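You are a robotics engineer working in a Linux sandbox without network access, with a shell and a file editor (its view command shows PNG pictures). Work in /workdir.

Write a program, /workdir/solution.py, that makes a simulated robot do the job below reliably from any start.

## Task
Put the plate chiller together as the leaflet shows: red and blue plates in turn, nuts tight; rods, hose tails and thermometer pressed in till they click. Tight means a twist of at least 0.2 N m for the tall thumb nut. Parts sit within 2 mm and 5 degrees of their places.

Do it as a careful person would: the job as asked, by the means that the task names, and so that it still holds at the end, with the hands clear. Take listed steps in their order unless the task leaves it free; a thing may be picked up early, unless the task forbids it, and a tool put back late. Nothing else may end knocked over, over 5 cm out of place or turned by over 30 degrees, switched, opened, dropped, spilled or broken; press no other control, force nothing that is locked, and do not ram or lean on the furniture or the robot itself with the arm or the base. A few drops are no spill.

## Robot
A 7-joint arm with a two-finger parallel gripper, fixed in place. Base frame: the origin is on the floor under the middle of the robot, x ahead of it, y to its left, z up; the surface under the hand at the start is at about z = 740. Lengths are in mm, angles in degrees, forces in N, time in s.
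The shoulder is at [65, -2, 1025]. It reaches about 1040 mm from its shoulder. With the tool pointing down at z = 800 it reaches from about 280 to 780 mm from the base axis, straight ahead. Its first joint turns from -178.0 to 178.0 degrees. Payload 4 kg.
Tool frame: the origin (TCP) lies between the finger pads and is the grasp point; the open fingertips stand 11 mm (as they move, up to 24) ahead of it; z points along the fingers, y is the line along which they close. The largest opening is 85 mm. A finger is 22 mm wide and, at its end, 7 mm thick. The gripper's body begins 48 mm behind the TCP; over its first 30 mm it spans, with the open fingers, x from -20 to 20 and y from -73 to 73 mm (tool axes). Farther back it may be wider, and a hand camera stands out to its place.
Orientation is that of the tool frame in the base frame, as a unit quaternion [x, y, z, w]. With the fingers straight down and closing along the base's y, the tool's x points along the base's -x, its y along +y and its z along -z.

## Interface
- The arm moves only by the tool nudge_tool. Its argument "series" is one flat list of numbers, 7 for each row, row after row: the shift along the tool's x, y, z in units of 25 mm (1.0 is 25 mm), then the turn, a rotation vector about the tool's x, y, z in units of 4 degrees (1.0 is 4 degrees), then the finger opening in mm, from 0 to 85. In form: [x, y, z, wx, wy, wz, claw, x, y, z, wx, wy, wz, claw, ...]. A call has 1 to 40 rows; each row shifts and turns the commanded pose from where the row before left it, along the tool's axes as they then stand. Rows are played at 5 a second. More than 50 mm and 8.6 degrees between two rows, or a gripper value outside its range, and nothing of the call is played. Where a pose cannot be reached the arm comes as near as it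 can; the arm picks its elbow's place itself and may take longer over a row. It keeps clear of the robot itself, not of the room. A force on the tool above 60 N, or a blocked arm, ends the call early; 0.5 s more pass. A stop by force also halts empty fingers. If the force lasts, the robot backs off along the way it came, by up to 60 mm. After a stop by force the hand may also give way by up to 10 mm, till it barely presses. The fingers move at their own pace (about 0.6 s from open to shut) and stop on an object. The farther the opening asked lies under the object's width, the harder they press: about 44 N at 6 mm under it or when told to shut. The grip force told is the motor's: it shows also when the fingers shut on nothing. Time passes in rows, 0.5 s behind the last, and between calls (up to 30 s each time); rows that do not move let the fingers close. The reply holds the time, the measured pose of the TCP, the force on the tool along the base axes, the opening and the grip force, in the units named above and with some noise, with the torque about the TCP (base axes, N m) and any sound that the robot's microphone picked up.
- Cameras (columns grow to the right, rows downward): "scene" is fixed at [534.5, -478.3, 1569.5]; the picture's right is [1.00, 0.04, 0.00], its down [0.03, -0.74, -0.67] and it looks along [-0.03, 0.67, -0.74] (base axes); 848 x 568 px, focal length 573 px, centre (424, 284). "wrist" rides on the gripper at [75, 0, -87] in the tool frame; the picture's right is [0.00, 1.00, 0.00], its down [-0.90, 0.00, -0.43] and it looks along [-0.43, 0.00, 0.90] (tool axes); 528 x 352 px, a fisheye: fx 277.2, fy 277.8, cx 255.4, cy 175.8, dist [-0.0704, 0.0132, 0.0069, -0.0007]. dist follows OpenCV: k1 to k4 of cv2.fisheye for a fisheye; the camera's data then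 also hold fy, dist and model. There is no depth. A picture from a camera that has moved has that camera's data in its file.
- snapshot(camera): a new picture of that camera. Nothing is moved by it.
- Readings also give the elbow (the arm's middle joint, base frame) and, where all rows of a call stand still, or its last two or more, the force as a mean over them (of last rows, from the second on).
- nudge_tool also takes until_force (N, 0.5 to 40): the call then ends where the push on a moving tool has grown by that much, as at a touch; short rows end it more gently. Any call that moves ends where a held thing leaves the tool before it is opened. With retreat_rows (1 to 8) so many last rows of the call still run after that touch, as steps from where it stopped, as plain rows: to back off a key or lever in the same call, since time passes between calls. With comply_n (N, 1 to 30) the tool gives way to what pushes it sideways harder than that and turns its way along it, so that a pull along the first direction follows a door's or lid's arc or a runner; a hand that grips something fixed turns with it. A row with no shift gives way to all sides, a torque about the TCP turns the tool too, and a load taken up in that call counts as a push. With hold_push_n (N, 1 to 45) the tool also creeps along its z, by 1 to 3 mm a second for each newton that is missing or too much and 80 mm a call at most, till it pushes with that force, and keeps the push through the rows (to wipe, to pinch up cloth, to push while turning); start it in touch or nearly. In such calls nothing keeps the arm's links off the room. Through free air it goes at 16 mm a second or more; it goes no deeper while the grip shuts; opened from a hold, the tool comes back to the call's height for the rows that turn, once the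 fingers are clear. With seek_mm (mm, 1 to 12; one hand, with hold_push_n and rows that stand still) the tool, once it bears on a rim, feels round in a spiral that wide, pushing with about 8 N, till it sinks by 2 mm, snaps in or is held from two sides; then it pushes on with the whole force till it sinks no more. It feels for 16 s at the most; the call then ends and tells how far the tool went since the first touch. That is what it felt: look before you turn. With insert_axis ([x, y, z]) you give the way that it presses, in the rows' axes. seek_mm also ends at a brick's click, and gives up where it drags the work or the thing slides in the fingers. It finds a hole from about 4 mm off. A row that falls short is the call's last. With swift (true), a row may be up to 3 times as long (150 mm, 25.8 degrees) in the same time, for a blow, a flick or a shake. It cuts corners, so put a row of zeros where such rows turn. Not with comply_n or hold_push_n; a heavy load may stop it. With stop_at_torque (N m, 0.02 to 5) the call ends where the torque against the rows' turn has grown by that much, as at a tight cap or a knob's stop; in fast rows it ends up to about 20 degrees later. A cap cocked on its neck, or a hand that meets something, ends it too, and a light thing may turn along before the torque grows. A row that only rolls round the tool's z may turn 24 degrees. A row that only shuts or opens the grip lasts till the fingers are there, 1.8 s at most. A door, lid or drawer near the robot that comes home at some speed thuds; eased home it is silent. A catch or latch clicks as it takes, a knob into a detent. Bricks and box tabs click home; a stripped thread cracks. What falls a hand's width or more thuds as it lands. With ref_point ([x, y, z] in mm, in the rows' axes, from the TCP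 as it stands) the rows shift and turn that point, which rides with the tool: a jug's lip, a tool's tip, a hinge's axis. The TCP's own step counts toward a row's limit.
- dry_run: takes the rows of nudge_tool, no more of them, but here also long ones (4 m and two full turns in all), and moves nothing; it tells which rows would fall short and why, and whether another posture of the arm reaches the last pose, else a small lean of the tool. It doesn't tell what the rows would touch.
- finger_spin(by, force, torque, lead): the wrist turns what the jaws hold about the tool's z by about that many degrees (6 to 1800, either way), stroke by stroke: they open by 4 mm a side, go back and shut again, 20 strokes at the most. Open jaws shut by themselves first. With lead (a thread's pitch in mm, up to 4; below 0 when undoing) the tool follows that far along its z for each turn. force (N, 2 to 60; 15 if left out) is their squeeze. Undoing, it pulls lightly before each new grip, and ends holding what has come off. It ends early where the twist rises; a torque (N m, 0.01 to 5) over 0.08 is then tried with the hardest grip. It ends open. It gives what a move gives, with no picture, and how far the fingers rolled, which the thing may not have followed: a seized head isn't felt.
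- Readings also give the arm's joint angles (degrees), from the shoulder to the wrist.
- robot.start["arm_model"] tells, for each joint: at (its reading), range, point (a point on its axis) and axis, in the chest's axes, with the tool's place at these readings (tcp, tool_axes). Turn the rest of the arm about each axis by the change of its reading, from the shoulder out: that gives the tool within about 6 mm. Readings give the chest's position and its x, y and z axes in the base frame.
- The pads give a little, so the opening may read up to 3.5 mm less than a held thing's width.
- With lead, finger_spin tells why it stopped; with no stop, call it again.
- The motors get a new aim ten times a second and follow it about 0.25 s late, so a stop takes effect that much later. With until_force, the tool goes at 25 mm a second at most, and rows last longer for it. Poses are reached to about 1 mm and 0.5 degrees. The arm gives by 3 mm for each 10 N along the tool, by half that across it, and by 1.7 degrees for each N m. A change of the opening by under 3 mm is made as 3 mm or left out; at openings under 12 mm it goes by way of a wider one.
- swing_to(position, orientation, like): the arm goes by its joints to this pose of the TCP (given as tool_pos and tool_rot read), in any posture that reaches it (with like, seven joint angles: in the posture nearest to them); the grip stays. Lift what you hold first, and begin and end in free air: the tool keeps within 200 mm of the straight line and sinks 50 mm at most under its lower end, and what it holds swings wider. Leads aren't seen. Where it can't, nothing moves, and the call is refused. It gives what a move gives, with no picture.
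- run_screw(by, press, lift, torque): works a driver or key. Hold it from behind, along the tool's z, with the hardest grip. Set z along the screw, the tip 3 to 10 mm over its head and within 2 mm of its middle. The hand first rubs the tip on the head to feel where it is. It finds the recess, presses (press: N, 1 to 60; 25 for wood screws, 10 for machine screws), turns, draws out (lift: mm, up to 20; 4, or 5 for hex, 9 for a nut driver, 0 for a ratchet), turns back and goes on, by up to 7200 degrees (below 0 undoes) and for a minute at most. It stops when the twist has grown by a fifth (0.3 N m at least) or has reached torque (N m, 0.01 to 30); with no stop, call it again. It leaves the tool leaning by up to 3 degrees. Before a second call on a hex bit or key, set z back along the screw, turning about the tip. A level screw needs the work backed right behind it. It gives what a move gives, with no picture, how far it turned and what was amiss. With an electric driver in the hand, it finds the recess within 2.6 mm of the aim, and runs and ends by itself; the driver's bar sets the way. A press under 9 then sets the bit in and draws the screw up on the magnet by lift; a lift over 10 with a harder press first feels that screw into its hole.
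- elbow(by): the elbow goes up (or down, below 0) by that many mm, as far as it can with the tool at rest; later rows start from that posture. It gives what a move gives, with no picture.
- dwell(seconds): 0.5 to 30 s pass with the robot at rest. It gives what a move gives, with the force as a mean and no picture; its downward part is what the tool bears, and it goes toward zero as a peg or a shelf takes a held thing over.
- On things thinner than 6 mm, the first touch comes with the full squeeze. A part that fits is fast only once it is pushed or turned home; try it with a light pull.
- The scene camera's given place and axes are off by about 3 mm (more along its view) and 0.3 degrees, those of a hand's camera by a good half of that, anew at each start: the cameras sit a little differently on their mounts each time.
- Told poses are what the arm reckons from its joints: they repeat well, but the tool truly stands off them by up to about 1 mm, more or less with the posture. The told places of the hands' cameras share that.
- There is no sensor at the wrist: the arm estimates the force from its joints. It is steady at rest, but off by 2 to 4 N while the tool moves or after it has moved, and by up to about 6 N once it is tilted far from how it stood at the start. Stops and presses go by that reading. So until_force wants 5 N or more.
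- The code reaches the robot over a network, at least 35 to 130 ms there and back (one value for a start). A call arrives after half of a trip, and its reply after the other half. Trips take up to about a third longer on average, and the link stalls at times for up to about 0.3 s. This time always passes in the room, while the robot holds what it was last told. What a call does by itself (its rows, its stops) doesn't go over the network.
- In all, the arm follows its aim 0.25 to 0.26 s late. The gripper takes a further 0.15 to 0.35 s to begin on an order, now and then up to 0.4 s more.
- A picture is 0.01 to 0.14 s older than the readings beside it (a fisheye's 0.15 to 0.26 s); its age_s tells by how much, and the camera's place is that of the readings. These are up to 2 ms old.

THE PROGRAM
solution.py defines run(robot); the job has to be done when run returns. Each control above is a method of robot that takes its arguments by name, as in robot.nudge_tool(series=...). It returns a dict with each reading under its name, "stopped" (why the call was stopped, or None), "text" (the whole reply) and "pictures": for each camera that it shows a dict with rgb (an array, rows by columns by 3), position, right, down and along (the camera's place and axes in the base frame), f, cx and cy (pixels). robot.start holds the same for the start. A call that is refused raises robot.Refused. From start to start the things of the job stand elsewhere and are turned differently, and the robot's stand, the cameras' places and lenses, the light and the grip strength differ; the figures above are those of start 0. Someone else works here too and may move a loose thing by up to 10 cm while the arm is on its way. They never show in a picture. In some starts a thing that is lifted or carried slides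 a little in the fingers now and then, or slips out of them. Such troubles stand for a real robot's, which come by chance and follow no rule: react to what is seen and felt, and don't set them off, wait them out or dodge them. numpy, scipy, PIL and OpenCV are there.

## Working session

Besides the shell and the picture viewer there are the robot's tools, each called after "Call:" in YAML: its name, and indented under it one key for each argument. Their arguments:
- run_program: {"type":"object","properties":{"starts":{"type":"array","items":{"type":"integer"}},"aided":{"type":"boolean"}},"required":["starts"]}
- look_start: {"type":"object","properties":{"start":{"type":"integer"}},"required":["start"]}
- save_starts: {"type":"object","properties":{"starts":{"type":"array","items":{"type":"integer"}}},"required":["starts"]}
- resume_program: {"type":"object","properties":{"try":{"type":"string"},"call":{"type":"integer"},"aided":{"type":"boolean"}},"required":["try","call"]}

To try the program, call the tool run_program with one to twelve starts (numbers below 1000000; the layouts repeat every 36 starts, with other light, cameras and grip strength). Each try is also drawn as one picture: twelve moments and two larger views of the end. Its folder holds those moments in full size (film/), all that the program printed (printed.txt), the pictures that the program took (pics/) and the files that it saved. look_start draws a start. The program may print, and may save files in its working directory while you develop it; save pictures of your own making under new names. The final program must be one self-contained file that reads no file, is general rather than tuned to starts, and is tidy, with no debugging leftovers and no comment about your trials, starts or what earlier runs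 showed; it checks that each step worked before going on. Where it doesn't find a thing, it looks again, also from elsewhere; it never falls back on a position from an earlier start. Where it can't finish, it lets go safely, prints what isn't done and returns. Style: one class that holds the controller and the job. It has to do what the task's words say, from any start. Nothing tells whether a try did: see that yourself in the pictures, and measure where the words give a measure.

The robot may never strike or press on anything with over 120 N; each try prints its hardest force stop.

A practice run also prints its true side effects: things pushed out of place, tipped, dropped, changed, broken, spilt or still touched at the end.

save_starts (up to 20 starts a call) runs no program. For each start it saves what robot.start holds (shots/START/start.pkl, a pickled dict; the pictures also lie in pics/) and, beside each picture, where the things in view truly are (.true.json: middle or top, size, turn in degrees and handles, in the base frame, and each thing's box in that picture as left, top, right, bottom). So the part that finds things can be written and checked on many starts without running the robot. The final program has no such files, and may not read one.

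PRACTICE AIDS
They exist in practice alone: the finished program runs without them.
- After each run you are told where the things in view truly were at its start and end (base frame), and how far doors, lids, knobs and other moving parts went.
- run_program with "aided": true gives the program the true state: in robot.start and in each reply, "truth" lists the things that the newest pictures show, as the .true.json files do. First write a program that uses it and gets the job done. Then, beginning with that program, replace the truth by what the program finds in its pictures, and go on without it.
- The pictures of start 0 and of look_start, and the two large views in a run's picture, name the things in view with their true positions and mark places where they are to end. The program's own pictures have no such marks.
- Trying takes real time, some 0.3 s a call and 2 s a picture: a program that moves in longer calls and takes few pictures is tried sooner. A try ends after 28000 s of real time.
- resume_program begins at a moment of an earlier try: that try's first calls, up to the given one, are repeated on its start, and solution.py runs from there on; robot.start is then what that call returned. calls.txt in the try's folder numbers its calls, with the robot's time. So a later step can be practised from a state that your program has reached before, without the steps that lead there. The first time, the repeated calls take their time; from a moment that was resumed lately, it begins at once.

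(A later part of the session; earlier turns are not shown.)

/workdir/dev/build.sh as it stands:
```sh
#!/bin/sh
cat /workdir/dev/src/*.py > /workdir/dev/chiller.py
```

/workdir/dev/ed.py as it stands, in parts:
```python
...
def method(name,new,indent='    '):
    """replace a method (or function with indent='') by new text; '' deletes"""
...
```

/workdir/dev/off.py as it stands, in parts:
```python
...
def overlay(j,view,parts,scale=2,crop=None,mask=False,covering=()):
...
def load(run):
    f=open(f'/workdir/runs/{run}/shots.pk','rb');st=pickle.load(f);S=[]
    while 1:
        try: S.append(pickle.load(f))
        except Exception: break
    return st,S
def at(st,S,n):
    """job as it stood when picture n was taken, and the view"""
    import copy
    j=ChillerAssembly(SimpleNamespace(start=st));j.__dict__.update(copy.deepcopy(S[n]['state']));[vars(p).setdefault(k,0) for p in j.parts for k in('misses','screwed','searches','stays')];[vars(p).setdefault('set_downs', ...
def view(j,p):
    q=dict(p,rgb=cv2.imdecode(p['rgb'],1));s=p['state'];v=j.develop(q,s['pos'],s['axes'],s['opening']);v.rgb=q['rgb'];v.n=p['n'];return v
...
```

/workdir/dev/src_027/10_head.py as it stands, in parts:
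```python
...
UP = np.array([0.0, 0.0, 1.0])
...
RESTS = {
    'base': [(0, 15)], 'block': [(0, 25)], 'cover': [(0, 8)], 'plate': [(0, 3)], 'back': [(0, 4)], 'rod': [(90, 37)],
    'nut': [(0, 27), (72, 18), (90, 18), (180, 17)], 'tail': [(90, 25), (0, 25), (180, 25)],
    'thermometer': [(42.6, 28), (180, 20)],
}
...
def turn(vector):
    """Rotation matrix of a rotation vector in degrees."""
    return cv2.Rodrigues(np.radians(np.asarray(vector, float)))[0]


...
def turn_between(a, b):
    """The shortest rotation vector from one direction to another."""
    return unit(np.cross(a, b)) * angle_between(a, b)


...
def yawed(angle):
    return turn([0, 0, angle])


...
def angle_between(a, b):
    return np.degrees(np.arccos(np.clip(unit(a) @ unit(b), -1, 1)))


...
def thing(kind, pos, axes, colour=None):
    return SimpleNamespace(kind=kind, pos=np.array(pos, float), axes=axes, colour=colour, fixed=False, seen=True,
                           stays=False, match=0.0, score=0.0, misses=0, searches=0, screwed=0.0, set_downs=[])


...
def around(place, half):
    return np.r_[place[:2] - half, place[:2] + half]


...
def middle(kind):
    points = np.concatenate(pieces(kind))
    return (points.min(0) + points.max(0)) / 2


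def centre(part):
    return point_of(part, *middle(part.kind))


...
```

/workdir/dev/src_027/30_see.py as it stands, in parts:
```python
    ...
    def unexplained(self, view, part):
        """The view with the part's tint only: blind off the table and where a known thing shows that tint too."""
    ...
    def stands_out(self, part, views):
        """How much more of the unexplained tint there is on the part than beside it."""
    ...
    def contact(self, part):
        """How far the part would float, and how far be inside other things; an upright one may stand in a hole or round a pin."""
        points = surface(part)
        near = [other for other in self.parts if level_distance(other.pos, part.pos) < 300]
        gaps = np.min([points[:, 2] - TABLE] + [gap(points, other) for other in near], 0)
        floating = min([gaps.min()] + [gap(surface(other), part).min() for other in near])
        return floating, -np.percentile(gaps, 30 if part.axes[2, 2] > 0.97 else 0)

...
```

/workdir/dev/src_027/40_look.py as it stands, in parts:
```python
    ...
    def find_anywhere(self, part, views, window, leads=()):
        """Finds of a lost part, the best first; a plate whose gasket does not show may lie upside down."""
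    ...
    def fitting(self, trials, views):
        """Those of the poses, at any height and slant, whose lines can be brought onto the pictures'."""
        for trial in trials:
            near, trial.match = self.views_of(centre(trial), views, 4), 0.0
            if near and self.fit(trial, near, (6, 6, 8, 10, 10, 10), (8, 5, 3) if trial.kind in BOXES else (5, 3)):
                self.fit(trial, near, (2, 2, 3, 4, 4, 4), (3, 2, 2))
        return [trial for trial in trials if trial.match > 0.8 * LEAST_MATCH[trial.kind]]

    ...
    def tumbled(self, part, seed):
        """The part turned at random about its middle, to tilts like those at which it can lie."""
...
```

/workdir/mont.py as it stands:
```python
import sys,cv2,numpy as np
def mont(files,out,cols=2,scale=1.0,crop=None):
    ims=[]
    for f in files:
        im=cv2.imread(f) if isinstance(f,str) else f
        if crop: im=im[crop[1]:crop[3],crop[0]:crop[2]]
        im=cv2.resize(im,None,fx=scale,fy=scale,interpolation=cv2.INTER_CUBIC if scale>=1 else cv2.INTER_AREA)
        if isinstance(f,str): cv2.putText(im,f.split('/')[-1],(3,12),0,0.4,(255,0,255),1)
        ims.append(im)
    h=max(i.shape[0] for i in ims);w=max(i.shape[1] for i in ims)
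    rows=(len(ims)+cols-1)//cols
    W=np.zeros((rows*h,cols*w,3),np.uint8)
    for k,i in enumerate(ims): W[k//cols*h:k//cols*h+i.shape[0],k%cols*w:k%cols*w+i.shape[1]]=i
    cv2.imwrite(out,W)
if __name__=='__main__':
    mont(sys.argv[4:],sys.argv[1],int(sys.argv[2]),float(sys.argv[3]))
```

```bash
cd /workdir; sh dev/build.sh; cp dev/chiller.py solution.py; cat dev/off.py; cat dev/devwrap.py | head -220
```

```text
"""offline helpers"""
import sys,pickle,time; sys.path.insert(0,'/workdir'); sys.path.insert(0,'/workdir/dev')
from chiller import *
from mont import mont
np.set_printoptions(precision=1,suppress=True,linewidth=200)
RUNS=['012_start0','012_start1','012_start2','012_start5','012_start9','012_start13','012_start15','012_start21','012_start23','012_start29','012_start31']
def job(run):
    V,st=pickle.load(open(f'/workdir/runs/{run}/shots.pkl','rb'))
    j=ChillerAssembly.__new__(ChillerAssembly)
    try: ChillerAssembly.__init__(j,SimpleNamespace(start=st))
    except Exception as e: print('init',e)
    W=[]
    for v in V:
        w=j.develop(v,v['tool_pos'],v['tool_axes'],v['opening']);w.rgb=v['rgb'];w.tag=v.get('tag');w.truth=v.get('truth');w.opening=v['opening'];W.append(w)
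    return j,W,st
def overlay(j,view,parts,scale=2,crop=None,mask=False,covering=()):
    im=cv2.resize(view.rgb[...,::-1],None,fx=scale,fy=scale,interpolation=cv2.INTER_CUBIC)
    if mask:
        m=cv2.resize(view.free,None,fx=scale,fy=scale,interpolation=cv2.INTER_NEAREST);c,_=cv2.findContours(m,cv2.RETR_LIST,cv2.CHAIN_APPROX_NONE);cv2.drawContours(im,c,-1,(255,255,0),1)
    for p in parts:
        if p.kind=='rack': continue
        loc,ac,fo,cl=j.measure_lines(p,view,2,covering);of=fo-(project(view,j.mount,loc@p.axes.T+p.pos)*ac).sum(1)
        for q,o,c in zip((project(view,j.mount,loc@p.axes.T+p.pos)+.5)*scale-.5,of,cl):
            cv2.circle(im,tuple(np.int32(np.round(q*4))),4,(0,255,255) if abs(o)<.9 and c>.5 else (255,0,255),-1,shift=2)
    if crop is not None:
        u=(project(view,j.mount,crop[0][None])[0]+.5)*scale
        im=cv2.getRectSubPix(im,crop[1],(float(u[0]),float(u[1])))
    return im
NAMES={'chiller base':'base','red gasket plate':'plate','blue gasket plate':'plate','black pressure plate':'cover','brass guide rod':'rod','tall thumb nut':'nut'}
def from_truth(t):
    k=NAMES[t['name']];return resting(k,t['centre'],yawed(t['yaw']),t['foot_top_z'][0],t['name'].split()[0] if k=='plate' else None)
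def load(run):
    f=open(f'/workdir/runs/{run}/shots.pk','rb');st=pickle.load(f);S=[]
    while 1:
        try: S.append(pickle.load(f))
        except Exception: break
    return st,S
def at(st,S,n):
    """job as it stood when picture n was taken, and the view"""
    import copy
    j=ChillerAssembly(SimpleNamespace(start=st));j.__dict__.update(copy.deepcopy(S[n]['state']));[vars(p).setdefault(k,0) for p in j.parts for k in('misses','screwed','searches','stays')];[vars(p).setdefault('set_downs',[]) for p in j.parts];j.table_axis=None if j.table_outline is None else unit(max(np.diff(cv2.boxPoints(cv2.minAreaRect(np.float32(j.table_outline))),axis=0),key=np.linalg.norm));j.parts+=[thing('foot',p.pos,yawed(heading(p.axes[:,0]))) for p in j.parts[:1] if not any(q.kind=='foot' for q in j.parts)];j.leaflet,j.foot=(j.parts[0],next(p for p in j.parts if p.kind=='foot')) if j.parts else (None,None);j.parts=j.parts and [j.leaflet,j.foot]+[p for p in j.parts if p.kind not in('leaflet','foot')];return j,(view(j,S[n]) if 'rgb' in S[n] else None)
def view(j,p):
    q=dict(p,rgb=cv2.imdecode(p['rgb'],1));s=p['state'];v=j.develop(q,s['pos'],s['axes'],s['opening']);v.rgb=q['rgb'];v.n=p['n'];return v
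def show(run,ns,out='/workdir/v/a.png',cols=3,scale=1,marks=True):
    st,S=load(run);ims=[]
    for n in ns:
        j,v=at(st,S,n);im=overlay(j,v,j.parts if marks else [],scale,covering=[]);cv2.putText(im,'%s #%d %.0f'%(run,n,S[n]['clock']),(3,14),0,.5,(255,0,255),2);ims.append(im)
    if out: mont(ims,out,cols)
    return ims
def plan(j,size=430,window=None,marks=()):
    w=j.table_window() if window is None else window;s=size/max(w[2]-w[0],w[3]-w[1])
    im=np.full((size,size,3),255,np.uint8);P=lambda p:np.int32(np.stack([(p[...,0]-w[0])*s,size-(p[...,1]-w[1])*s],-1))
    cv2.polylines(im,[P(j.table_outline)],True,(0,160,0),1)
    for r in (236,728): cv2.circle(im,tuple(int(v) for v in P(j.shoulder)),int(r*s),(200,200,200),1)
    for p in j.parts:
        c={'red':(0,0,220),'blue':(220,0,0)}.get(p.colour,(60,60,60))
        for q in pieces(p.kind): cv2.polylines(im,[cv2.convexHull(P(q@p.axes.T+p.pos))],True,c,1)
    for m in marks: cv2.circle(im,tuple(int(v) for v in P(m)),int(35*s),(255,0,255),1)
    return im
def layouts():
    for run,(st,parts,outl) in pickle.load(open('/workdir/dev/layouts.pk','rb')).items():
        j=ChillerAssembly(SimpleNamespace(start=st));j.parts=parts;j.table_outline=outl;[vars(p).setdefault(k,v) for p in parts for k,v in vars(thing('x',0,0)).items()];j.table_axis=unit(max(np.diff(cv2.boxPoints(cv2.minAreaRect(np.float32(outl))),axis=0),key=np.linalg.norm))
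        for k in('base','block','cover'): setattr(j,k,next(p for p in parts if p.kind==k))
        yield run,j
import glob,os,copy
def surveys(pattern='01[4-9]_*'):
    return [os.path.basename(os.path.dirname(f)) for f in sorted(glob.glob(f'/workdir/runs/{pattern}/shots.pk'))]
def after_survey(run):
    """job with leaflet, cover and mount as after calibration, and the ten views"""
    st,S=load(run)
    k=next(i for i,s in enumerate(S) if np.any(s['state']['mount']))
    j,_=at(st,S,k);V=[view(j,S[i]) for i in range(k)]
    full=at(st,S,next(i for i,s in enumerate(S) if s['state']['base'] is not None and any(p.kind=='rack' for p in s['state']['parts'])))[0]
    j.parts=[p for p in j.parts if p.kind in('leaflet','cover')];j.base=j.block=None
    return j,V,full
def lay(k,L={}):
    if not L: L.update(pickle.load(open('/workdir/dev/lay36.pk','rb')))
    run,st,state=L[k]
    j,_=at(st,[dict(state=state)],0);j.held=None
    [vars(p).setdefault(a,b) for p in j.parts for a,b in vars(thing('x',0,0)).items()]
    return j
import json
def clean_views(run,j,lo=0,hi=99999,opening=85):
    """views from the pictures of a run without logging"""
    P=sorted(glob.glob(f'/workdir/runs/{run}/pics/*_wrist.png'),key=lambda f:int(os.path.basename(f).split('_')[0]));V=[]
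    for f in P:
        n=int(os.path.basename(f).split('_')[0])
        if lo<=n<=hi:
            c=json.load(open(f[:-4]+'.json'));c['rgb']=cv2.imread(f)[...,::-1].copy()
            lens=np.array([c['right'],c['down'],c['along']]).T
            axes=lens@np.array([[0,1,0],[-.9026,0,-.4305],[-.4305,0,.9026]]);axes=Rotation.from_matrix(axes).as_matrix()
            v=j.develop(c,np.array(c['position'])-axes@[75,0,-87],axes,opening);v.rgb=c['rgb'];v.n=n;V.append(v)
    return V
"""development wrapper: logs calls and keeps pictures"""
import sys,pickle,time,traceback
from copy import deepcopy
from chiller import *
np.set_printoptions(precision=1,suppress=True,linewidth=250)
def pose(p): return '%s %s y%.1f t%.1f m%.2f'%(name_of(p.kind,p.colour),p.pos,heading(p.axes[:,0]),angle_between(p.axes[:,2],UP),p.match)
class Dev(ChillerAssembly):
    def __init__(s,robot):
        s.L=open('log.txt','w',buffering=1);s.S=open('shots.pk','wb');s.n=0;s.depth=0;s.t0=time.process_time();s.w0=time.time();s.pending=None
        pickle.dump({k:v for k,v in robot.start.items()},s.S)
        super().__init__(robot)
    def log(s,*a): print('%6.1f'%s.reply['clock'],' '*s.depth,*a,file=s.L)
    def state(s): return deepcopy({k:v for k,v in s.__dict__.items() if k in('parts','first_print','base','block','cover','held','held_at','held_axes','first_hold','seat','mount','table_outline','table_axis','table_colour','table_sector','aim','aim_axes','claw','pos','axes','opening','joints')})
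    def read(s,r):
        super().read(r)
        x=[l[:110] for l in r.get('text','').split('\n') if l.startswith(('heard','stopped','the tool went')) or 'short' in l]
        x=[l.split(';')[0].replace('the force on the tool changed by as much as was asked','touch') for l in x]
        if x: s.log('   >',s.pos,'F',r['ft_force'],'g',s.opening,x)
    tw=''
    def fit(s,part,*a,**k):
        s.lastfit=part;return super().fit(part,*a,**k)
    def roll(s,a,**k):
        r=super().roll(a,**k);s.tw+=' %s%.2f'%('' if a==24 else '(%.0f)'%a,s.reply['moment'][2])+('/%.1f'%s.opening if a==24 else '');return r
    def jaws(s,o):
        super().jaws(o)
        if o==0 and not s.tw: s.log('shut %.1f'%s.opening)
        if o==34 and s.tw: s.log('twist',s.tw,'| %.2f'%s.reply['moment'][2],s.pos,'j',np.round(s.joints[[2,6]]));s.tw=''
    def develop(s,pic,pos,axes,opening):
        v=super().develop(pic,pos,axes,opening);v.n=s.n
        ok,buf=cv2.imencode('.png',pic['rgb'])
        pickle.dump(dict(pic,rgb=buf,n=s.n,state=s.state(),clock=s.reply['clock']),s.S);s.S.flush();s.n+=1
        return v
def wrapm(name,after=None,before=None):
    f=getattr(ChillerAssembly,name,None)
    if f is None: return
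    def g(s,*a,**k):
        if before: s.log(name,before(s,*a,**k))
        s.depth+=1
        try: r=f(s,*a,**k)
        except RuntimeError as e:
            if not getattr(e,'logged',0): s.log('!!',name,e,s.pos,s.joints);e.logged=1
            raise
        except Exception as e:
            if not getattr(e,'logged',0): s.log('!! BUG',traceback.format_exc());print('BUG',name,repr(e));e.logged=1
            raise
        finally: s.depth-=1
        if after: s.log(name+':',after(s,r,*a,**k))
        return r
    setattr(Dev,name,g)
wrapm('survey',lambda s,r:'mount %s cpu %.0f\n'%(s.mount.round(2).tolist(),time.process_time()-s.t0)+'\n'.join('      '+pose(p) for p in s.parts))
wrapm('install',lambda s,r,*a:'done cpu %.0f wall %.0f'%(time.process_time()-s.t0,time.time()-s.w0),lambda s,k,c,*a:(k,c))
wrapm('travel',lambda s,r,p,*a,**k:'%s e%s j%s'%(s.pos,s.pos-p,np.round(s.joints[[2,4,6]])))
wrapm('swing',lambda s,r,*a,**k:'%s'%s.joints)
wrapm('feel',lambda s,r,p,*a,**k:'short %.1f at %s e%s %s'%(r,s.pos,s.pos-p,a))
wrapm('press',lambda s,r,f,*a,**k:'%s %s F%s clicked %s'%(f,s.pos,s.reply['ft_force'],s.clicked))
wrapm('confirm',lambda s,r,p,v,*a:'#%d %s %s'%(v.n,r,pose(p)))
wrapm('search',lambda s,r,p:'#%d %s'%(s.n-1,pose(p)),lambda s,p:pose(p))
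wrapm('take',lambda s,r,p,g:'open %.1f F%.0f at %s'%(s.opening,s.reply['gripper_force'],s.held_at),lambda s,p,g:'%s lean %.0f open %.0f cost %.1f'%(pose(p),angle_between(g.axes[:,2],-UP),g.opening,g.cost))
wrapm('sight_hold',lambda s,r,v:'#%d at %s m%.2f tilt %.1f'%(v.n,s.held_at,s.held.match,angle_between(s.held_axes[:,2],-UP)))
wrapm('check_seat',lambda s,r,p:'%s d%s %s'%(r,s.lastfit.pos-p.pos,pose(s.lastfit)))
wrapm('sight_cover',lambda s,r:'%s | %s'%(pose(s.base),pose(s.cover)))
wrapm('feel_hold',lambda s,r,p:'at %s'%s.held_at)
wrapm('press_home',lambda s,r,p:'clicked %s'%s.clicked)
wrapm('plan_turn',lambda s,r,p,*a,**k:'None '+pose(p) if r is None else 'to %s lean %.0f width %.0f cpu %.0f'%(r[1],angle_between(r[2][:,2],-UP),r[0].width,time.process_time()-s.t0))
wrapm('slide',lambda s,r,p,*a:pose(p),lambda s,p,w,l:'%s by %.0f'%(pose(p),l))
wrapm('tighten',lambda s,r,n,*a:'%s %.0f %s j%s'%(r,n.screwed,n.pos,np.round(s.joints[[2,6]])))
wrapm('find_chiller',lambda s,r,*a:pose(r))
wrapm('line_up',lambda s,r,h,p,e:'miss %s'%(point_of(h,*p)-s.held.pos))
wrapm('turn_over',lambda s,r:'%s'%s.pos);wrapm('put_aside',lambda s,r:'%s'%s.pos)
for n in ('set_down','move','fetch','push_in','stack_plate','lay_cover','set_nut','sight_chiller','look_at','send','run_down','let_go','fit_nuts','fit_tails'): wrapm(n)
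def guard(j,f):
    try: f()
    except Exception: traceback.print_exc(file=j.L);traceback.print_exc(limit=-2,file=sys.stdout)
    j.log('END cpu %.0f'%(time.process_time()-j.t0));pickle.dump(dict(n=-1,state=j.state()),j.S);j.S.close();j.L.close()
wrapm('find_anywhere',lambda s,r,p,v,*w:'%s views %s cpu %.0f'%(' | '.join(pose(x)+' s%.2f'%x.score for x in r[:2]),[x.n for x in v],time.process_time()-s.t0))
class Drop(Dev):
    """lets parts fall on purpose, to practise finding them again"""
    P={'rod':.2,'plate':.04,'cover':.2,'nut':.35,'tail':.12,'thermometer':.35}
    armed=False;rng=None;dropped=()
    def travel(s,*a,**k):
        if s.rng is None: s.rng=np.random.default_rng(int(s.robot.start['pictures']['scene']['rgb'].sum())+s.SEED)
        s.armed=s.held is not None and not any(s.held is p for p in s.dropped) and s.rng.random()<s.P.get(s.held.kind,0)
        try: return super().travel(*a,**k)
        finally: s.armed=False
    SEED=0
    def send(s,rows,**o):
        if s.armed and len(rows)>5:
            s.armed=False;s.dropped+=(s.held,)
            n=min(len(rows),36);k=int(n*s.rng.uniform(.7 if s.rng.random()<.5 else .1,1))
            s.log('DROP',pose(s.held),'row',k,'of',len(rows))
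            rows=[list(r) for r in rows[:k+4]]+[[0]*7]*2
            for r in rows[max(k-2,0):]: r[6]=min(85,s.opening+16)
            s.read(s.robot.nudge_tool(series=[float(v) for r in rows for v in r]))
            lost,s.held=s.held,None;lost.seen=False
            s.jaws(0);s.aim,s.aim_axes=s.pos,s.axes
            raise RuntimeError(f'the {name_of(lost.kind, lost.colour)} was let fall')
        return super().send(rows,**o)
    def attempt(s,step,tries=3): return super().attempt(step,min(tries,7))
    def tighten(s,nut): return True
    def run_down(s,nut): pass
    def install(s,kind,colour,put):
        try: return super().install(kind,colour,put)
        except RuntimeError as e:
            s.log('!! GIVEN UP',kind,e);print('GIVEN UP',kind,e)
            s.let_go()
            bad=[p for p in s.parts if p.kind==kind and not p.fixed and colour in (None,p.colour)]
            bad.sort(key=lambda p:not any(p is q for q in s.dropped))
            s.parts=[p for p in s.parts if p is not bad[0]]
            if kind in('tail','cover','plate'): raise
class Plates(Drop):
    """practises plates that lie on the table, upside down or fallen"""
    P={'rod':0,'plate':0,'cover':0}
    prefer=None
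    def loose(s,kind,colour):
        parts=super().loose(kind,colour)
        first=[p for p in parts if p is s.prefer or any(p is q for q in s.dropped)]
        return first or parts
    def fit_plates(s):
        try:
            s.attempt(lambda:s.fetch('plate','red'));p=s.prefer=s.held
            s.put_aside();s.confirm(p,s.look_at(p.pos))
            if int(s.robot.start['pictures']['scene']['rgb'].sum())%3:
                s.log('FLIP');p.kind='back';p.stays=True
                s.turn_round(p)
        except RuntimeError as e:
            s.log('!! PREP',e);s.back_off()
        for level in range(5):
            s.P=dict(s.P,plate=.7 if level else 0)
            s.install('plate',('red','blue')[level%2],lambda:s.stack_plate(level))
        raise RuntimeError('enough')
class Rods(Dev):
    """practises a rod that is taken the wrong way round, and the thermometer on the pressure plate where it lies"""
    loose_cover=False
    def attempt(s,step,tries=3): return super().attempt(step,min(tries,5))
    def sight_chiller(s,view):
        return s.confirm(s.cover,view) if s.loose_cover else super().sight_chiller(view)
    def loose(s,kind,colour):
        parts=super().loose(kind,colour)
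        return [p for p in parts if p is s.prefer] or parts
    prefer=None
    def fit_rods(s):
        try:
            s.attempt(lambda:s.fetch('rod',None));p=s.prefer=s.held
            s.put_aside()
            if not p.seen or not s.confirm(p,s.look_at(centre(p))): s.search(p)
            s.log('FLIP',pose(p));swap_ends(p)
        except RuntimeError as e:
            s.log('!! PREP',e);s.back_off()
        super().fit_rods()
        s.loose_cover=True
        if not s.confirm(s.cover,s.look_at(s.cover.pos)): s.search(s.cover)
        s.fit_thermometer()
        raise RuntimeError('enough')
class Leaf(Dev):
    """practises parts that lie at the leaflet's foot or beside it"""
    prefer=None
    def loose(s,kind,colour):
        parts=super().loose(kind,colour)
        return [p for p in parts if p is s.prefer] or parts
    def get(s,p):
        s.prefer=p;s.attempt(lambda:s.held is not None or s.fetch(p.kind,p.colour),6)
    def drop(s,p,rng,beside):
        L=s.foot.axes
        for _ in range(600):
            place=s.foot.pos+L@([rng.choice([-1,1])*rng.uniform(232,265),rng.uniform(-10,50),22] if beside else [rng.uniform(-200,200),rng.uniform(-4,14),rng.uniform(45,75)])
            axes=facing(heading(L[:,1])+rng.uniform(-50,50),rng.uniform(0,40))@yawed(rng.choice([0,180,90,-90]))
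            pos=place-axes@((centre(p)-s.pos)@s.axes)
            if s.workable(pos,axes) is not None and level_distance(place,s.shoulder)<860 and s.room(pos,axes,s.opening+14)>3 and s.room(pos,axes,s.opening,s.load())>-3: break
        else: raise RuntimeError('no place to drop')
        s.travel(s.within_reach(pos+25*UP,axes),axes);s.move(pos)
        s.log('DROP',pose(p),(centre(p)-s.foot.pos)@L);s.jaws(s.opening+14);p.seen=False;s.back_off()
    def fit_rods(s):
        rng=np.random.default_rng(int(s.robot.start['pictures']['scene']['rgb'].sum()))
        of=lambda k:sorted((p for p in s.parts if p.kind==k),key=lambda p:level_distance(p.pos,s.shoulder))
        todo=[(p,None) for p in of('nut')[-1:] if level_distance(p.pos,s.shoulder)>870]
        todo+=[(of('thermometer')[0],0),(of('nut')[0],rng.integers(2)),(of('tail')[0],rng.integers(2)),(of('rod')[0],0)]
        for p,beside in todo:
            if s.reply['clock']>800: break
            try:
                s.get(p)
                if beside is not None: s.drop(p,rng,beside);s.get(p)
                s.log('GOT',pose(p));print('got',p.kind,beside);s.put_aside()
            except RuntimeError as e:
                s.log('!! GIVEN UP',p.kind,e);print('GIVEN UP',p.kind,beside,e);s.let_go()
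        raise RuntimeError('enough')
```

```bash
cd /workdir; grep -v "travel:\|swing:\|twist" runs/027_start13/log.txt | awk '$1 ~ /^[0-9]/' | grep -v "look_at\|move:\|find_anywhere" | cut -c1-175 | grep -n "thermo" | head -60
```

```text
2:  55.9   take thermometer [508.7  61.3 748.2] y-49.2 t0.6 m0.44 lean 1 open 60 cost 15.2
4:  84.2    confirm: #10 True thermometer [507.7  60.5 748.2] y-49.2 t0.6 m0.77
8: 101.0  DROP thermometer [792.7 213.4 794.8] y169.5 t34.3 m0.77 [167.6   4.4  67.1]
9: 103.8   search thermometer [792.7 213.4 794.8] y169.5 t34.3 m0.77
10: 252.0   search: #25 thermometer [740.3 136.9 780.3] y179.2 t174.4 m0.42
12: 252.0   take thermometer [740.3 136.9 780.3] y179.2 t174.4 m0.42 lean 50 open 60 cost 9.9
14: 287.4    confirm: #26 False thermometer [740.3 136.9 780.3] y179.2 t174.4 m0.28
15: 287.4    !! take the thermometer is not where it was [719.  168.3 796.2] [34.5 69.8 -0.1 53.8 53.3 72.1 60.5]
16: 289.5   search thermometer [740.3 136.9 780.3] y179.2 t174.4 m0.28
17: 399.9   search: #38 thermometer [737.6 136.2 772.8] y179.8 t180.0 m0.44
19: 399.9   take thermometer [737.6 136.2 772.8] y179.8 t180.0 m0.44 lean 60 open 60 cost 14.8
21: 441.7    confirm: #39 False thermometer [737.6 136.2 772.8] y179.8 t180.0 m0.28
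22: 441.7    !! take the thermometer is not where it was [715.2 174.3 783.6] [  52.9   80.5   42.8   51.9   18.6   64.8 -109.2]
23: 444.0   search thermometer [737.6 136.2 772.8] y179.8 t180.0 m0.28
24: 555.5   search: #51 thermometer [740.8 136.4 780.3] y179.2 t172.1 m0.40
26: 555.5   take thermometer [740.8 136.4 780.3] y179.2 t172.1 m0.40 lean 55 open 60 cost 14.3
28: 588.9    confirm: #52 False thermometer [740.8 136.4 780.3] y179.2 t172.1 m0.28
29: 588.9    !! take the thermometer is not where it was [700.5 157.  793.1] [  57.    64.1   38.9   94.3   64.5   19.2 -134.1]
30: 591.0   search thermometer [740.8 136.4 780.3] y179.2 t172.1 m0.28
31: 702.6   search: #64 thermometer [739.3 136.9 780.2] y179.7 t176.5 m0.41
33: 702.6   take thermometer [739.3 136.9 780.2] y179.7 t176.5 m0.41 lean 60 open 60 cost 13.0
35: 742.1    confirm: #65 False thermometer [739.3 136.9 780.2] y179.7 t176.5 m0.28
38: 749.0    !! take the fingers missed the thermometer [737.1 123.9 775.6] [-17.   83.2 -17.8  37.1 -41.3  79.8 117.4]
39: 751.2   search thermometer [739.3 136.9 780.2] y179.7 t176.5 m0.28
40: 874.2   search: #77 thermometer [741.2 136.7 782.9] y-180.0 t177.2 m0.42
42: 874.2   take thermometer [741.2 136.7 782.9] y-180.0 t177.2 m0.42 lean 50 open 60 cost 11.9
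44: 914.0    confirm: #78 False thermometer [741.2 136.7 782.9] y-180.0 t177.2 m0.28
47: 920.3    !! take the fingers missed the thermometer [739.4 124.7 777.4] [ -4.8  76.8  15.4  41.3 -64.5  84.3 -59.6]
48: 922.3   search thermometer [741.2 136.7 782.9] y-180.0 t177.2 m0.28
49: 971.8   search: #83 thermometer [753.3 133.2 778.9] y179.6 t166.1 m0.55
51: 971.8   take thermometer [753.3 133.2 778.9] y179.6 t166.1 m0.55 lean 0 open 61 cost 8.3
53:1010.5    confirm: #84 True thermometer [754.  133.5 778.9] y179.5 t166.1 m0.37
56:1013.8    !! take the fingers met something beside the thermometer [748.8 132.1 784. ] [  9.4  70.3  -5.4  33.5   5.1  76.3 -62.2]
57:1013.8  !! GIVEN UP thermometer the fingers met something beside the thermometer
```

```bash
cd /workdir/dev; cat > _t.py <<'E'
from off import *
st,S=load('027_start13')
ims=[]
j,_=at(st,S,26)
p=[q for q in j.parts if q.kind=='thermometer'][0]
print(p.pos,p.axes[:,2], (centre(p)-j.foot.pos)@j.foot.axes)
for n in (23,24,25,26,39,52):
    jj,v=at(st,S,n)
    ims.append(overlay(j,v,[p],4,crop=(centre(p),(460,400))))
mont(ims,'/workdir/v/a.png',3)
E
python3 _t.py; cat /workdir/runs/027_start13/printed.txt | tail -5
```

```text
[740.3 136.9 780.3] [-0.1 -0.  -1. ] [181.  -79.9  25.5]
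Trying again: the thermometer is not where it was.
Trying again: the fingers missed the thermometer.
Trying again: the fingers missed the thermometer.
GIVEN UP thermometer 0 the fingers met something beside the thermometer
Stopped: enough. Not done: guide rods, gasket plates, pressure plate, thumb nuts, hose tails, thermometer
```

View /workdir/v/a.png

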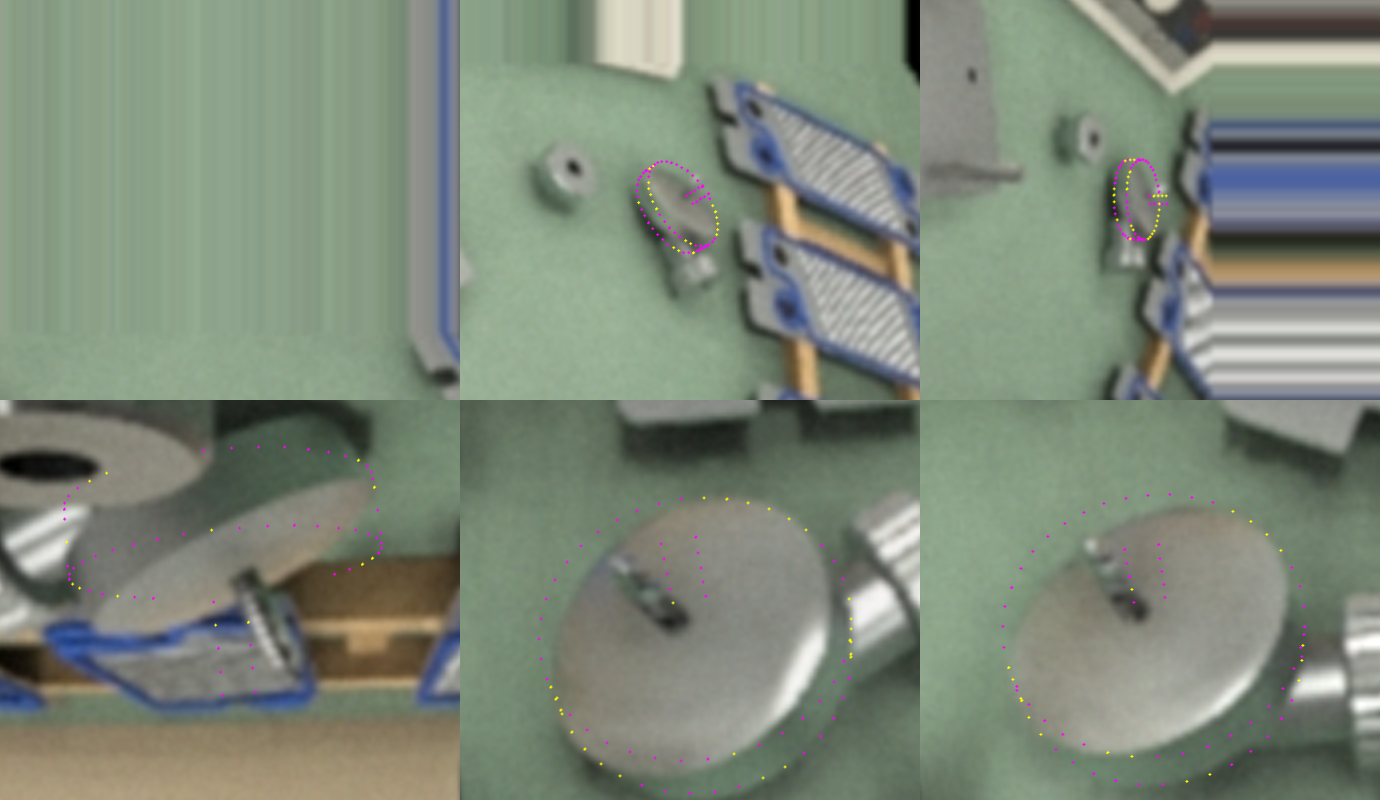

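```bash
cd /workdir/dev; cat > _t.py <<'E'
from off import *
st,S=load('027_start13')
for close,ns in ((26,(23,24,25)),(39,(36,37,38)),(52,(49,50,51))):
  j,_=at(st,S,close)
  p=[q for q in j.parts if q.kind=='thermometer'][0]
  j.parts=[q for q in j.parts if q is not p]
  for use in (ns,ns+(close,)):
    V=[view(j,S[n]) for n in use]
    rng=np.random.default_rng(0);T=[]
    t0=time.time()
    for i in range(24):
        axes=turn(18*yawed(15*i)[:,0]*(1+.5*(i%2)))@p.axes
        T.append(thing(p.kind,rng.normal(centre(p),2)-axes@middle(p.kind),axes))
    T=[copy.copy(p)]+T
    R=j.fitting(T,V)
    print(use,'own',T[0].match,'t %.1f'%(time.time()-t0))
    for q in sorted(R,key=lambda q:-q.match)[:3]: print('   ',q.pos,(q.axes[:,2]*100),'tilt %.0f m%.2f'%(angle_between(q.axes[:,2],UP),q.match),np.round(j.contact(q),1))
E
python3 _t.py
```

```text
(23, 24, 25) own 0.3542478620785007 t 1.2
    [746.  142.2 777.6] [-35.3 -23.3 -90.6] tilt 155 m0.57 [-5.   3.7]
    [746.3 142.2 777.5] [-35.5 -21.9 -90.9] tilt 155 m0.57 [-5.   3.5]
    [746.4 142.1 777.4] [-35.5 -21.4 -91. ] tilt 155 m0.57 [-5.   3.4]
(23, 24, 25, 26) own 0.2943986198595254 t 1.8
    [746.3 142.5 778.2] [-37.2 -22.5 -90.1] tilt 154 m0.58 [-5.   4.4]
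    [746.5 142.3 778.1] [-37.2 -23.  -89.9] tilt 154 m0.57 [-4.9  4.3]
    [743.8 142.7 780.4] [-36.  -21.9 -90.7] tilt 155 m0.47 [-5.  5.]
(36, 37, 38) own 0.45662138860231277 t 1.1
    [740.8 140.8 772.6] [ -9.1 -28.9 -95.3] tilt 162 m0.48 [-5.   3.7]
    [741.9 139.6 771.7] [-12.5 -29.2 -94.8] tilt 161 m0.48 [-4.7  3.5]
    [740.  140.  773.2] [-10.9 -28.8 -95.1] tilt 162 m0.47 [-4.9  4.4]
(36, 37, 38, 39) own 0.3521715809086115 t 1.8
    [746.6 142.2 776.5] [-37.2 -23.2 -89.9] tilt 154 m0.58 [-4.8  3.3]
    [739.4 143.8 773.4] [-11.2 -34.6 -93.2] tilt 159 m0.44 [-5.  5.]
    [740.  141.1 773.7] [-10.7 -27.  -95.7] tilt 163 m0.41 [-5.   4.8]
(49, 50, 51) own 0.4894433043491617 t 1.1
    [747.9 141.3 775.9] [-37.7 -22.2 -89.9] tilt 154 m0.60 [-5.   3.9]
    [746.8 141.5 777.1] [-37.7 -21.6 -90.1] tilt 154 m0.58 [-5.   3.4]
    [746.4 141.7 777.8] [-37.6 -19.5 -90.6] tilt 155 m0.57 [-5.   3.9]
(49, 50, 51, 52) own 0.3397033396588372 t 1.6
    [746.3 142.2 777.1] [-37.8 -22.5 -89.8] tilt 154 m0.58 [-4.8  3.4]
    [746.2 142.2 777.3] [-37.8 -22.5 -89.8] tilt 154 m0.57 [-4.9  3.6]
    [743.5 140.9 781.1] [-36.2 -16.2 -91.8] tilt 157 m0.39 [-5.   4.8]
```

```bash
cd /workdir/dev; cat > /tmp/e.py <<'E'
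import sys; sys.path.insert(0,'/workdir/dev')
from ed import *
method('tumbled','''    def tumbled(self, part, seed):
        """The part turned at random about its middle: to tilts like those at which it can lie, and a little off its own."""
        random, trials = np.random.default_rng(seed), []
        for yaw in np.arange(0, 360, 9) + random.uniform(0, 9):
            tilt = random.choice([tilt for tilt, _ in RESTS[part.kind] if tilt % 180]) + random.normal(0, 8)
            for axes in (yawed(yaw) @ turn([0, tilt, 0]), turn(random.uniform(12, 30) * yawed(yaw)[:, 0]) @ part.axes):
                trials.append(thing(part.kind, random.normal(centre(part), 3) - axes @ middle(part.kind), axes, part.colour))
        return trials
''')
E
cat ed.py; python3 /tmp/e.py; sh build.sh; cat > _t.py <<'E'
from off import *
st,S=load('027_start13')
for close,ns in ((26,(23,24,25)),(39,(36,37,38)),(52,(49,50,51)),(65,(62,63,64))):
    j,_=at(st,S,close)
    p=[q for q in j.parts if q.kind=='thermometer'][0]
    j.parts=[q for q in j.parts if q is not p]
    V=[view(j,S[n]) for n in ns];t0=time.time()
    R=j.find_anywhere(p,V,around(centre(p),70),[copy.copy(p)])
    for q in R[:2]: print(ns,q.pos,(q.axes[:,2]*100),'tilt %.0f m%.2f s%.2f'%(angle_between(q.axes[:,2],UP),q.match,q.score),np.round(j.contact(q),1),'%.0f s'%(time.time()-t0))
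E
python3 _t.py
```

```text
"""small editing helpers for the source pieces"""
import glob,re
FILES=sorted(glob.glob('/workdir/dev/src/*.py'))
def sub(old,new,count=1):
    hits=[(f,open(f).read()) for f in FILES];hits=[(f,t) for f,t in hits if old in t]
    assert sum(t.count(old) for f,t in hits)==count,(old,[(f,t.count(old)) for f,t in hits])
    for f,t in hits: open(f,'w').write(t.replace(old,new))
def method(name,new,indent='    '):
    """replace a method (or function with indent='') by new text; '' deletes"""
    for f in FILES:
        t=open(f).read();m=re.search(r'^%sdef %s\(.*?(?=^\n*(%s\S|\S)|\Z)'%(indent,name,indent),t,re.S|re.M)
        if m:
            s=m.start();rest=t[s:].split('\n');n=1
            while n<len(rest) and (rest[n]=='' or rest[n].startswith(indent+' ')): n+=1
            while rest[n-1]=='': n-=1
            tail=rest[n:]
            if not new.strip():
                while tail and tail[0]=='' and len(tail)>1: tail=tail[1:]
            open(f,'w').write(t[:s]+(new.strip('\n')+'\n' if new.strip() else '')+'\n'.join(tail));return
    raise KeyError(name)
(23, 24, 25) [704.2 142.9 758.4] [ 33.7 -49.9  79.9] tilt 37 m0.38 s0.24 [-0.9  0.9] 28 s
(23, 24, 25) [727.3  99.3 774.9] [-15.7  78.  -60.6] tilt 127 m0.29 s0.19 [-2.3  1.8] 28 s
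(36, 37, 38) [697.2 144.2 760.7] [ 75.2 -51.2  41.4] tilt 66 m0.47 s0.24 [-4.7  3. ] 20 s
(36, 37, 38) [738.3 119.2 769.8] [   0.    0. -100.] tilt 180 m0.62 s0.15 [-6.1  6.1] 20 s
(49, 50, 51) [717.1 139.4 748. ] [ 19.2 -51.1  83.8] tilt 33 m0.35 s0.22 [-4.7  1.6] 24 s
(49, 50, 51) [728.   98.8 773.8] [-18.   85.7 -48.2] tilt 119 m0.29 s0.17 [-2.1 -0. ] 24 s
(62, 63, 64) [714.5 145.  757.5] [ 13.  -77.9  61.4] tilt 52 m0.31 s0.22 [-0.6 -0. ] 22 s
(62, 63, 64) [696.5 112.9 753.9] [80.3 23.3 54.8] tilt 57 m0.34 s0.20 [ 1.9 -2.2] 22 s
```

```bash
cd /workdir; grep "find_anywhere\|search" runs/027_start13/log.txt | cut -c1-260 | head -22
```

```text
 103.8   search thermometer [792.7 213.4 794.8] y169.5 t34.3 m0.77
 115.3    find_anywhere: thermometer [736.9 133.9 769.8] y179.4 t180.0 m0.68 s0.25 | thermometer [694.9 119.7 767.3] y-82.1 t95.8 m0.27 s0.16 views [11, 12] cpu 38
 148.7    find_anywhere: thermometer [740.3 136.9 777.5] y179.2 t174.4 m0.42 s0.23 views [13, 14, 15] cpu 66
 198.2    find_anywhere: thermometer [739.7 138.2 772. ] y178.8 t172.3 m0.36 s0.17 views [16, 17, 18] cpu 90
 252.0    find_anywhere: thermometer [740.7 139.  776.3] y179.0 t170.3 m0.55 s0.22 views [11, 12, 19, 20, 21, 22, 23, 24, 25] cpu 114
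 252.0   search: #25 thermometer [740.3 136.9 780.3] y179.2 t174.4 m0.42
 289.5   search thermometer [740.3 136.9 780.3] y179.2 t174.4 m0.28
 306.9    find_anywhere: thermometer [724.5 129.6 741.5] y26.3 t42.6 m0.51 s0.27 views [27, 28] cpu 133
 345.3    find_anywhere: thermometer [737.6 136.2 769.8] y179.8 t180.0 m0.44 s0.18 views [29, 30, 31] cpu 158
 399.9    find_anywhere: thermometer [721.7 100.7 752.7] y59.5 t72.4 m0.26 s0.08 views [27, 28, 32, 33, 34, 35, 36, 37, 38] cpu 189
 399.9   search: #38 thermometer [737.6 136.2 772.8] y179.8 t180.0 m0.44
 444.0   search thermometer [737.6 136.2 772.8] y179.8 t180.0 m0.28
 462.8    find_anywhere: thermometer [740.6 137.3 773.6] y179.3 t172.4 m0.52 s0.19 views [40, 41] cpu 208
 499.2    find_anywhere: thermometer [740.8 136.4 778. ] y179.2 t172.1 m0.40 s0.21 views [42, 43, 44] cpu 236
 555.5    find_anywhere: thermometer [723.8 134.5 739.3] y5.6 t40.0 m0.31 s0.15 views [40, 41, 45, 46, 47, 48, 49, 50, 51] cpu 259
 555.5   search: #51 thermometer [740.8 136.4 780.3] y179.2 t172.1 m0.40
 591.0   search thermometer [740.8 136.4 780.3] y179.2 t172.1 m0.28
 609.0    find_anywhere: thermometer [726.1 128.4 739.6] y25.6 t40.8 m0.35 s0.17 views [53, 54] cpu 274
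 645.5    find_anywhere: thermometer [739.3 136.9 778.2] y179.7 t176.5 m0.41 s0.22 views [55, 56, 57] cpu 302
 702.6    find_anywhere: thermometer [726.6 127.1 741.5] y39.8 t42.6 m0.47 s0.22 views [53, 54, 58, 59, 60, 61, 62, 63, 64] cpu 330
 702.6   search: #64 thermometer [739.3 136.9 780.2] y179.7 t176.5 m0.41
 751.2   search thermometer [739.3 136.9 780.2] y179.7 t176.5 m0.28
```

```bash
cd /workdir/dev; cat > _t.py <<'E'
from off import *
st,S=load('027_start13')
for close,ns in ((26,(13,14,15)),(39,(29,30,31)),(52,(42,43,44)),(65,(55,56,57))):
    j,_=at(st,S,close)
    p=[q for q in j.parts if q.kind=='thermometer'][0]
    j.parts=[q for q in j.parts if q is not p]
    V=[view(j,S[n]) for n in ns];t0=time.time()
    R=j.find_anywhere(p,V,around(centre(p),70),[copy.copy(p)])
    for q in R[:2]: print(ns,q.pos,(q.axes[:,2]*100),'tilt %.0f m%.2f s%.2f'%(angle_between(q.axes[:,2],UP),q.match,q.score),np.round(j.contact(q),1),'%.0f s'%(time.time()-t0))
    t=thing('thermometer',[746.3,142.2,777.5],turn(turn_between(UP,np.array([-.37,-.225,-.9]))))
    odd=[j.unexplained(v,p) for v in V]
    j.fitting([t],V);print('  true',t.pos,'m%.2f'%t.match,'out %.2f'%j.stands_out(t,odd),np.round(j.contact(t),1), 'found out %.2f'%j.stands_out(R[0],odd))
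    print([(q.pos) for q in j.parts if q.kind=='nut'])
E
python3 _t.py
```

```text
(13, 14, 15) [746.  142.6 777. ] [-33.3 -26.7 -90.4] tilt 155 m0.55 s0.30 [-4.8  3.2] 37 s
  true [746.7 141.7 777.8] m0.60 out 0.61 [-4.9  3.9] found out 0.58
[array([691.8, 189.5, 740. ]), array([738.5, 142.2, 740. ]), array([456.8, 423.8, 740. ]), array([315., 106., 740.])]
(29, 30, 31) [742.6 143.1 776.9] [-20.9 -31.2 -92.7] tilt 158 m0.42 s0.23 [-4.6  3.1] 32 s
  true [747.2 142.  778.9] m0.59 out 0.60 [-5.   4.9] found out 0.55
[array([691.8, 189.5, 740. ]), array([738.5, 142.2, 740. ]), array([456.8, 423.8, 740. ]), array([315., 106., 740.])]
(42, 43, 44) [746.7 140.  776.8] [-38.7 -13.  -91.3] tilt 156 m0.49 s0.25 [-4.9  3.1] 39 s
  true [746.5 142.1 777.9] m0.61 out 0.61 [-5.   4.1] found out 0.52
[array([691.8, 189.5, 740. ]), array([738.5, 142.2, 740. ]), array([456.8, 423.8, 740. ]), array([315., 106., 740.])]
(55, 56, 57) [743.1 141.1 777.4] [-22.1 -20.3 -95.4] tilt 163 m0.47 s0.27 [-5.   2.8] 41 s
  true [746.8 141.9 777.9] m0.60 out 0.61 [-5.   4.1] found out 0.56
[array([691.8, 189.5, 740. ]), array([738.5, 142.2, 740. ]), array([456.8, 423.8, 740. ]), array([315., 106., 740.])]
```

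```bash
cd /workdir/dev; grep -v "travel:\|swing:\|twist" ../runs/027_start46/log.txt | awk '$1 ~ /^[0-9]/' | grep -v "look_at\|move:" | cut -c1-185 | head -60
```

```text
  53.5  survey: mount [0.15, 0.03, 2.2, -0.16, -0.02, -0.0] cpu 28
  53.5   plan_turn: to [589.7 352.6 777.7] lean 45 width 22 cpu 36
  53.5   take thumb nut [481.9 782.5 740. ] y0.0 t0.0 m0.51 lean 55 open 38 cost 34.6
  92.9    feel: short 0.5 at [439.7 769.6 785.8] e[-0.4 -0.5 -0. ] ()
  94.0    confirm: #10 True thumb nut [485.  781.2 740. ] y0.0 t0.0 m0.38
  96.5    feel: short -0.1 at [460.6 774.7 773.2] e[ 0.3 -0.3  0.1] ()
  97.8    shut 0.0
  99.2    !! take the fingers missed the thumb nut [460.3 774.8 773.1] [82.3 83.8 25.2 30.4 34.2 44.8 64.5]
 101.2   search thumb nut [485.  781.2 740. ] y0.0 t0.0 m0.38
 117.2    find_anywhere: thumb nut [507.  789.1 741.4] y-56.9 t17.7 m0.73 s0.51 views [11, 12] cpu 46
 117.2   search: #12 thumb nut [507.  789.1 742.1] y-56.9 t17.7 m0.73
 117.2   plan_turn: None thumb nut [507.  789.1 742.1] y-56.9 t17.7 m0.73
 117.2   !! fetch there is no way to grip the thumb nut [436.5 692.7 920.3] [ 53.6  54.  -19.6  54.4  22.6  44.3 -11.9]
 133.0   search thumb nut [507.  789.1 742.1] y-56.9 t17.7 m0.73
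 141.2    find_anywhere: thumb nut [503.3 787.6 740.9] y-0.3 t8.6 m0.71 s0.49 views [13, 14] cpu 62
 162.4    find_anywhere: thumb nut [505.  791.2 741.2] y103.7 t17.2 m0.80 s0.52 views [15, 16, 17] cpu 78
 162.4   search: #17 thumb nut [505.  791.2 742. ] y103.7 t17.2 m0.80
 162.4   plan_turn: to [542.6 480.  782.5] lean 21 width 24 cpu 84
 162.4   take thumb nut [505.  791.2 742. ] y103.7 t17.2 m0.80 lean 45 open 34 cost 40.0
 191.3    feel: short -0.0 at [465.  775.3 792.3] e[0.1 0.2 0.1] ()
 192.4    confirm: #18 False thumb nut [505.  791.2 742. ] y103.7 t17.2 m0.28
 194.7    feel: short -0.9 at [478.2 783.4 775.6] e[-0.2  0.6 -1.1] ()
 196.5    shut 11.2
 197.6   take: open 11.2 F65 at [-2.5  0.  46.1]
 205.1    feel: short -0.7 at [542.6 481.  778.8] e[ 0.   1.  -0.7] (5.0, 3.0)
 208.1   take thumb nut [561.2 479.6 740. ] y118.9 t0.0 m0.28 lean 0 open 42 cost 0.0
 216.4    feel: short -0.6 at [560.8 480.2 802.2] e[-0.4  0.6 -0.6] ()
 217.5    confirm: #19 False thumb nut [561.2 479.6 740. ] y118.9 t0.0 m0.28
 217.5    !! take the thumb nut is not where it was [561.  480.3 802.9] [41.2 68.  -9.5 35.7  9.1 76.8 -2.9]
 219.5   search thumb nut [561.2 479.6 740. ] y118.9 t0.0 m0.28
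 235.1    find_anywhere: thumb nut [566.8 458.5 753.3] y176.2 t82.5 m0.51 s0.39 | thumb nut [758.  437.7 745.6] y-90.5 t73.3 m0.50 s0.06 views [20, 21] cpu 98
 235.1   search: #21 thumb nut [566.8 458.5 753.3] y176.2 t82.5 m0.51
 235.1   plan_turn: to [581.3 383.3 765.6] lean 3 width 26 cpu 101
 235.1   take thumb nut [566.8 458.5 753.3] y176.2 t82.5 m0.51 lean 0 open 42 cost 0.8
 255.9    feel: short -0.8 at [569.8 481.1 804.5] e[ 0.4  0.9 -0.8] ()
 257.0    confirm: #22 True thumb nut [566.7 459.8 753.3] y175.5 t82.5 m0.38
 259.9    feel: short -1.2 at [569.3 481.9 767.4] e[-0.2  0.5 -1.2] ()
 261.3    shut 25.9
 262.2   take: open 25.9 F66 at [-22.3  -0.   14.3]
 267.1         > [581.3 384.3 767.5] F [1.1, 0.9, 1.7] g 25.6 ['stopped in row 9: touch']
 267.1    feel: short 4.9 at [581.3 384.3 767.5] e[-0.   1.   4.9] (5.0, 3.0)
 271.2   search thumb nut [590.3 363.3 752.7] y-156.8 t90.0 m0.38
 290.4    find_anywhere: thumb nut [592.7 361.4 752.7] y115.1 t90.0 m0.53 s0.36 views [23, 24] cpu 117
 290.4   search: #24 thumb nut [592.7 361.4 752.7] y115.1 t90.0 m0.53
 290.4   plan_turn: to [726.2  12.5 767.3] lean 60 width 26 cpu 120
 290.4   take thumb nut [592.7 361.4 752.7] y115.1 t90.0 m0.53 lean 30 open 42 cost 8.4
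 314.2    feel: short 0.3 at [573.7 401.6 797. ] e[-0.3  0.3  0.1] ()
 315.2    confirm: #25 True thumb nut [593.6 358.  752.7] y115.7 t90.0 m0.32
 318.2    feel: short 0.4 at [582.  382.8 768.4] e[0.3 0.2 0.5] ()
 319.8    shut 25.9
 320.9   take: open 25.9 F66 at [-16.    0.   27.8]
 327.9    feel: short 0.8 at [727.8  13.6 765.1] e[1.6 1.1 0.8] (5.0, 3.0)
 331.5   take thumb nut [738.3  27.4 740. ] y54.9 t0.0 m0.32 lean 0 open 42 cost 0.1
 342.7    feel: short 0.5 at [738.7  27.6 803.3] e[0.4 0.2 0.5] ()
 343.8    confirm: #26 True thumb nut [737.1  28.5 740. ] y54.9 t0.0 m0.50
 346.7    feel: short 0.1 at [737.3  28.7 766.9] e[0.2 0.2 0.1] ()
 348.6    shut 25.2
 349.7   take: open 25.2 F66 at [-0.1 -0.  27. ]
 349.7  GOT thumb nut [737.5  28.4 759.6] y54.9 t0.1 m0.50
 349.7   plan_turn: to [735.1 -25.  767. ] lean 0 width 25 cpu 121
```

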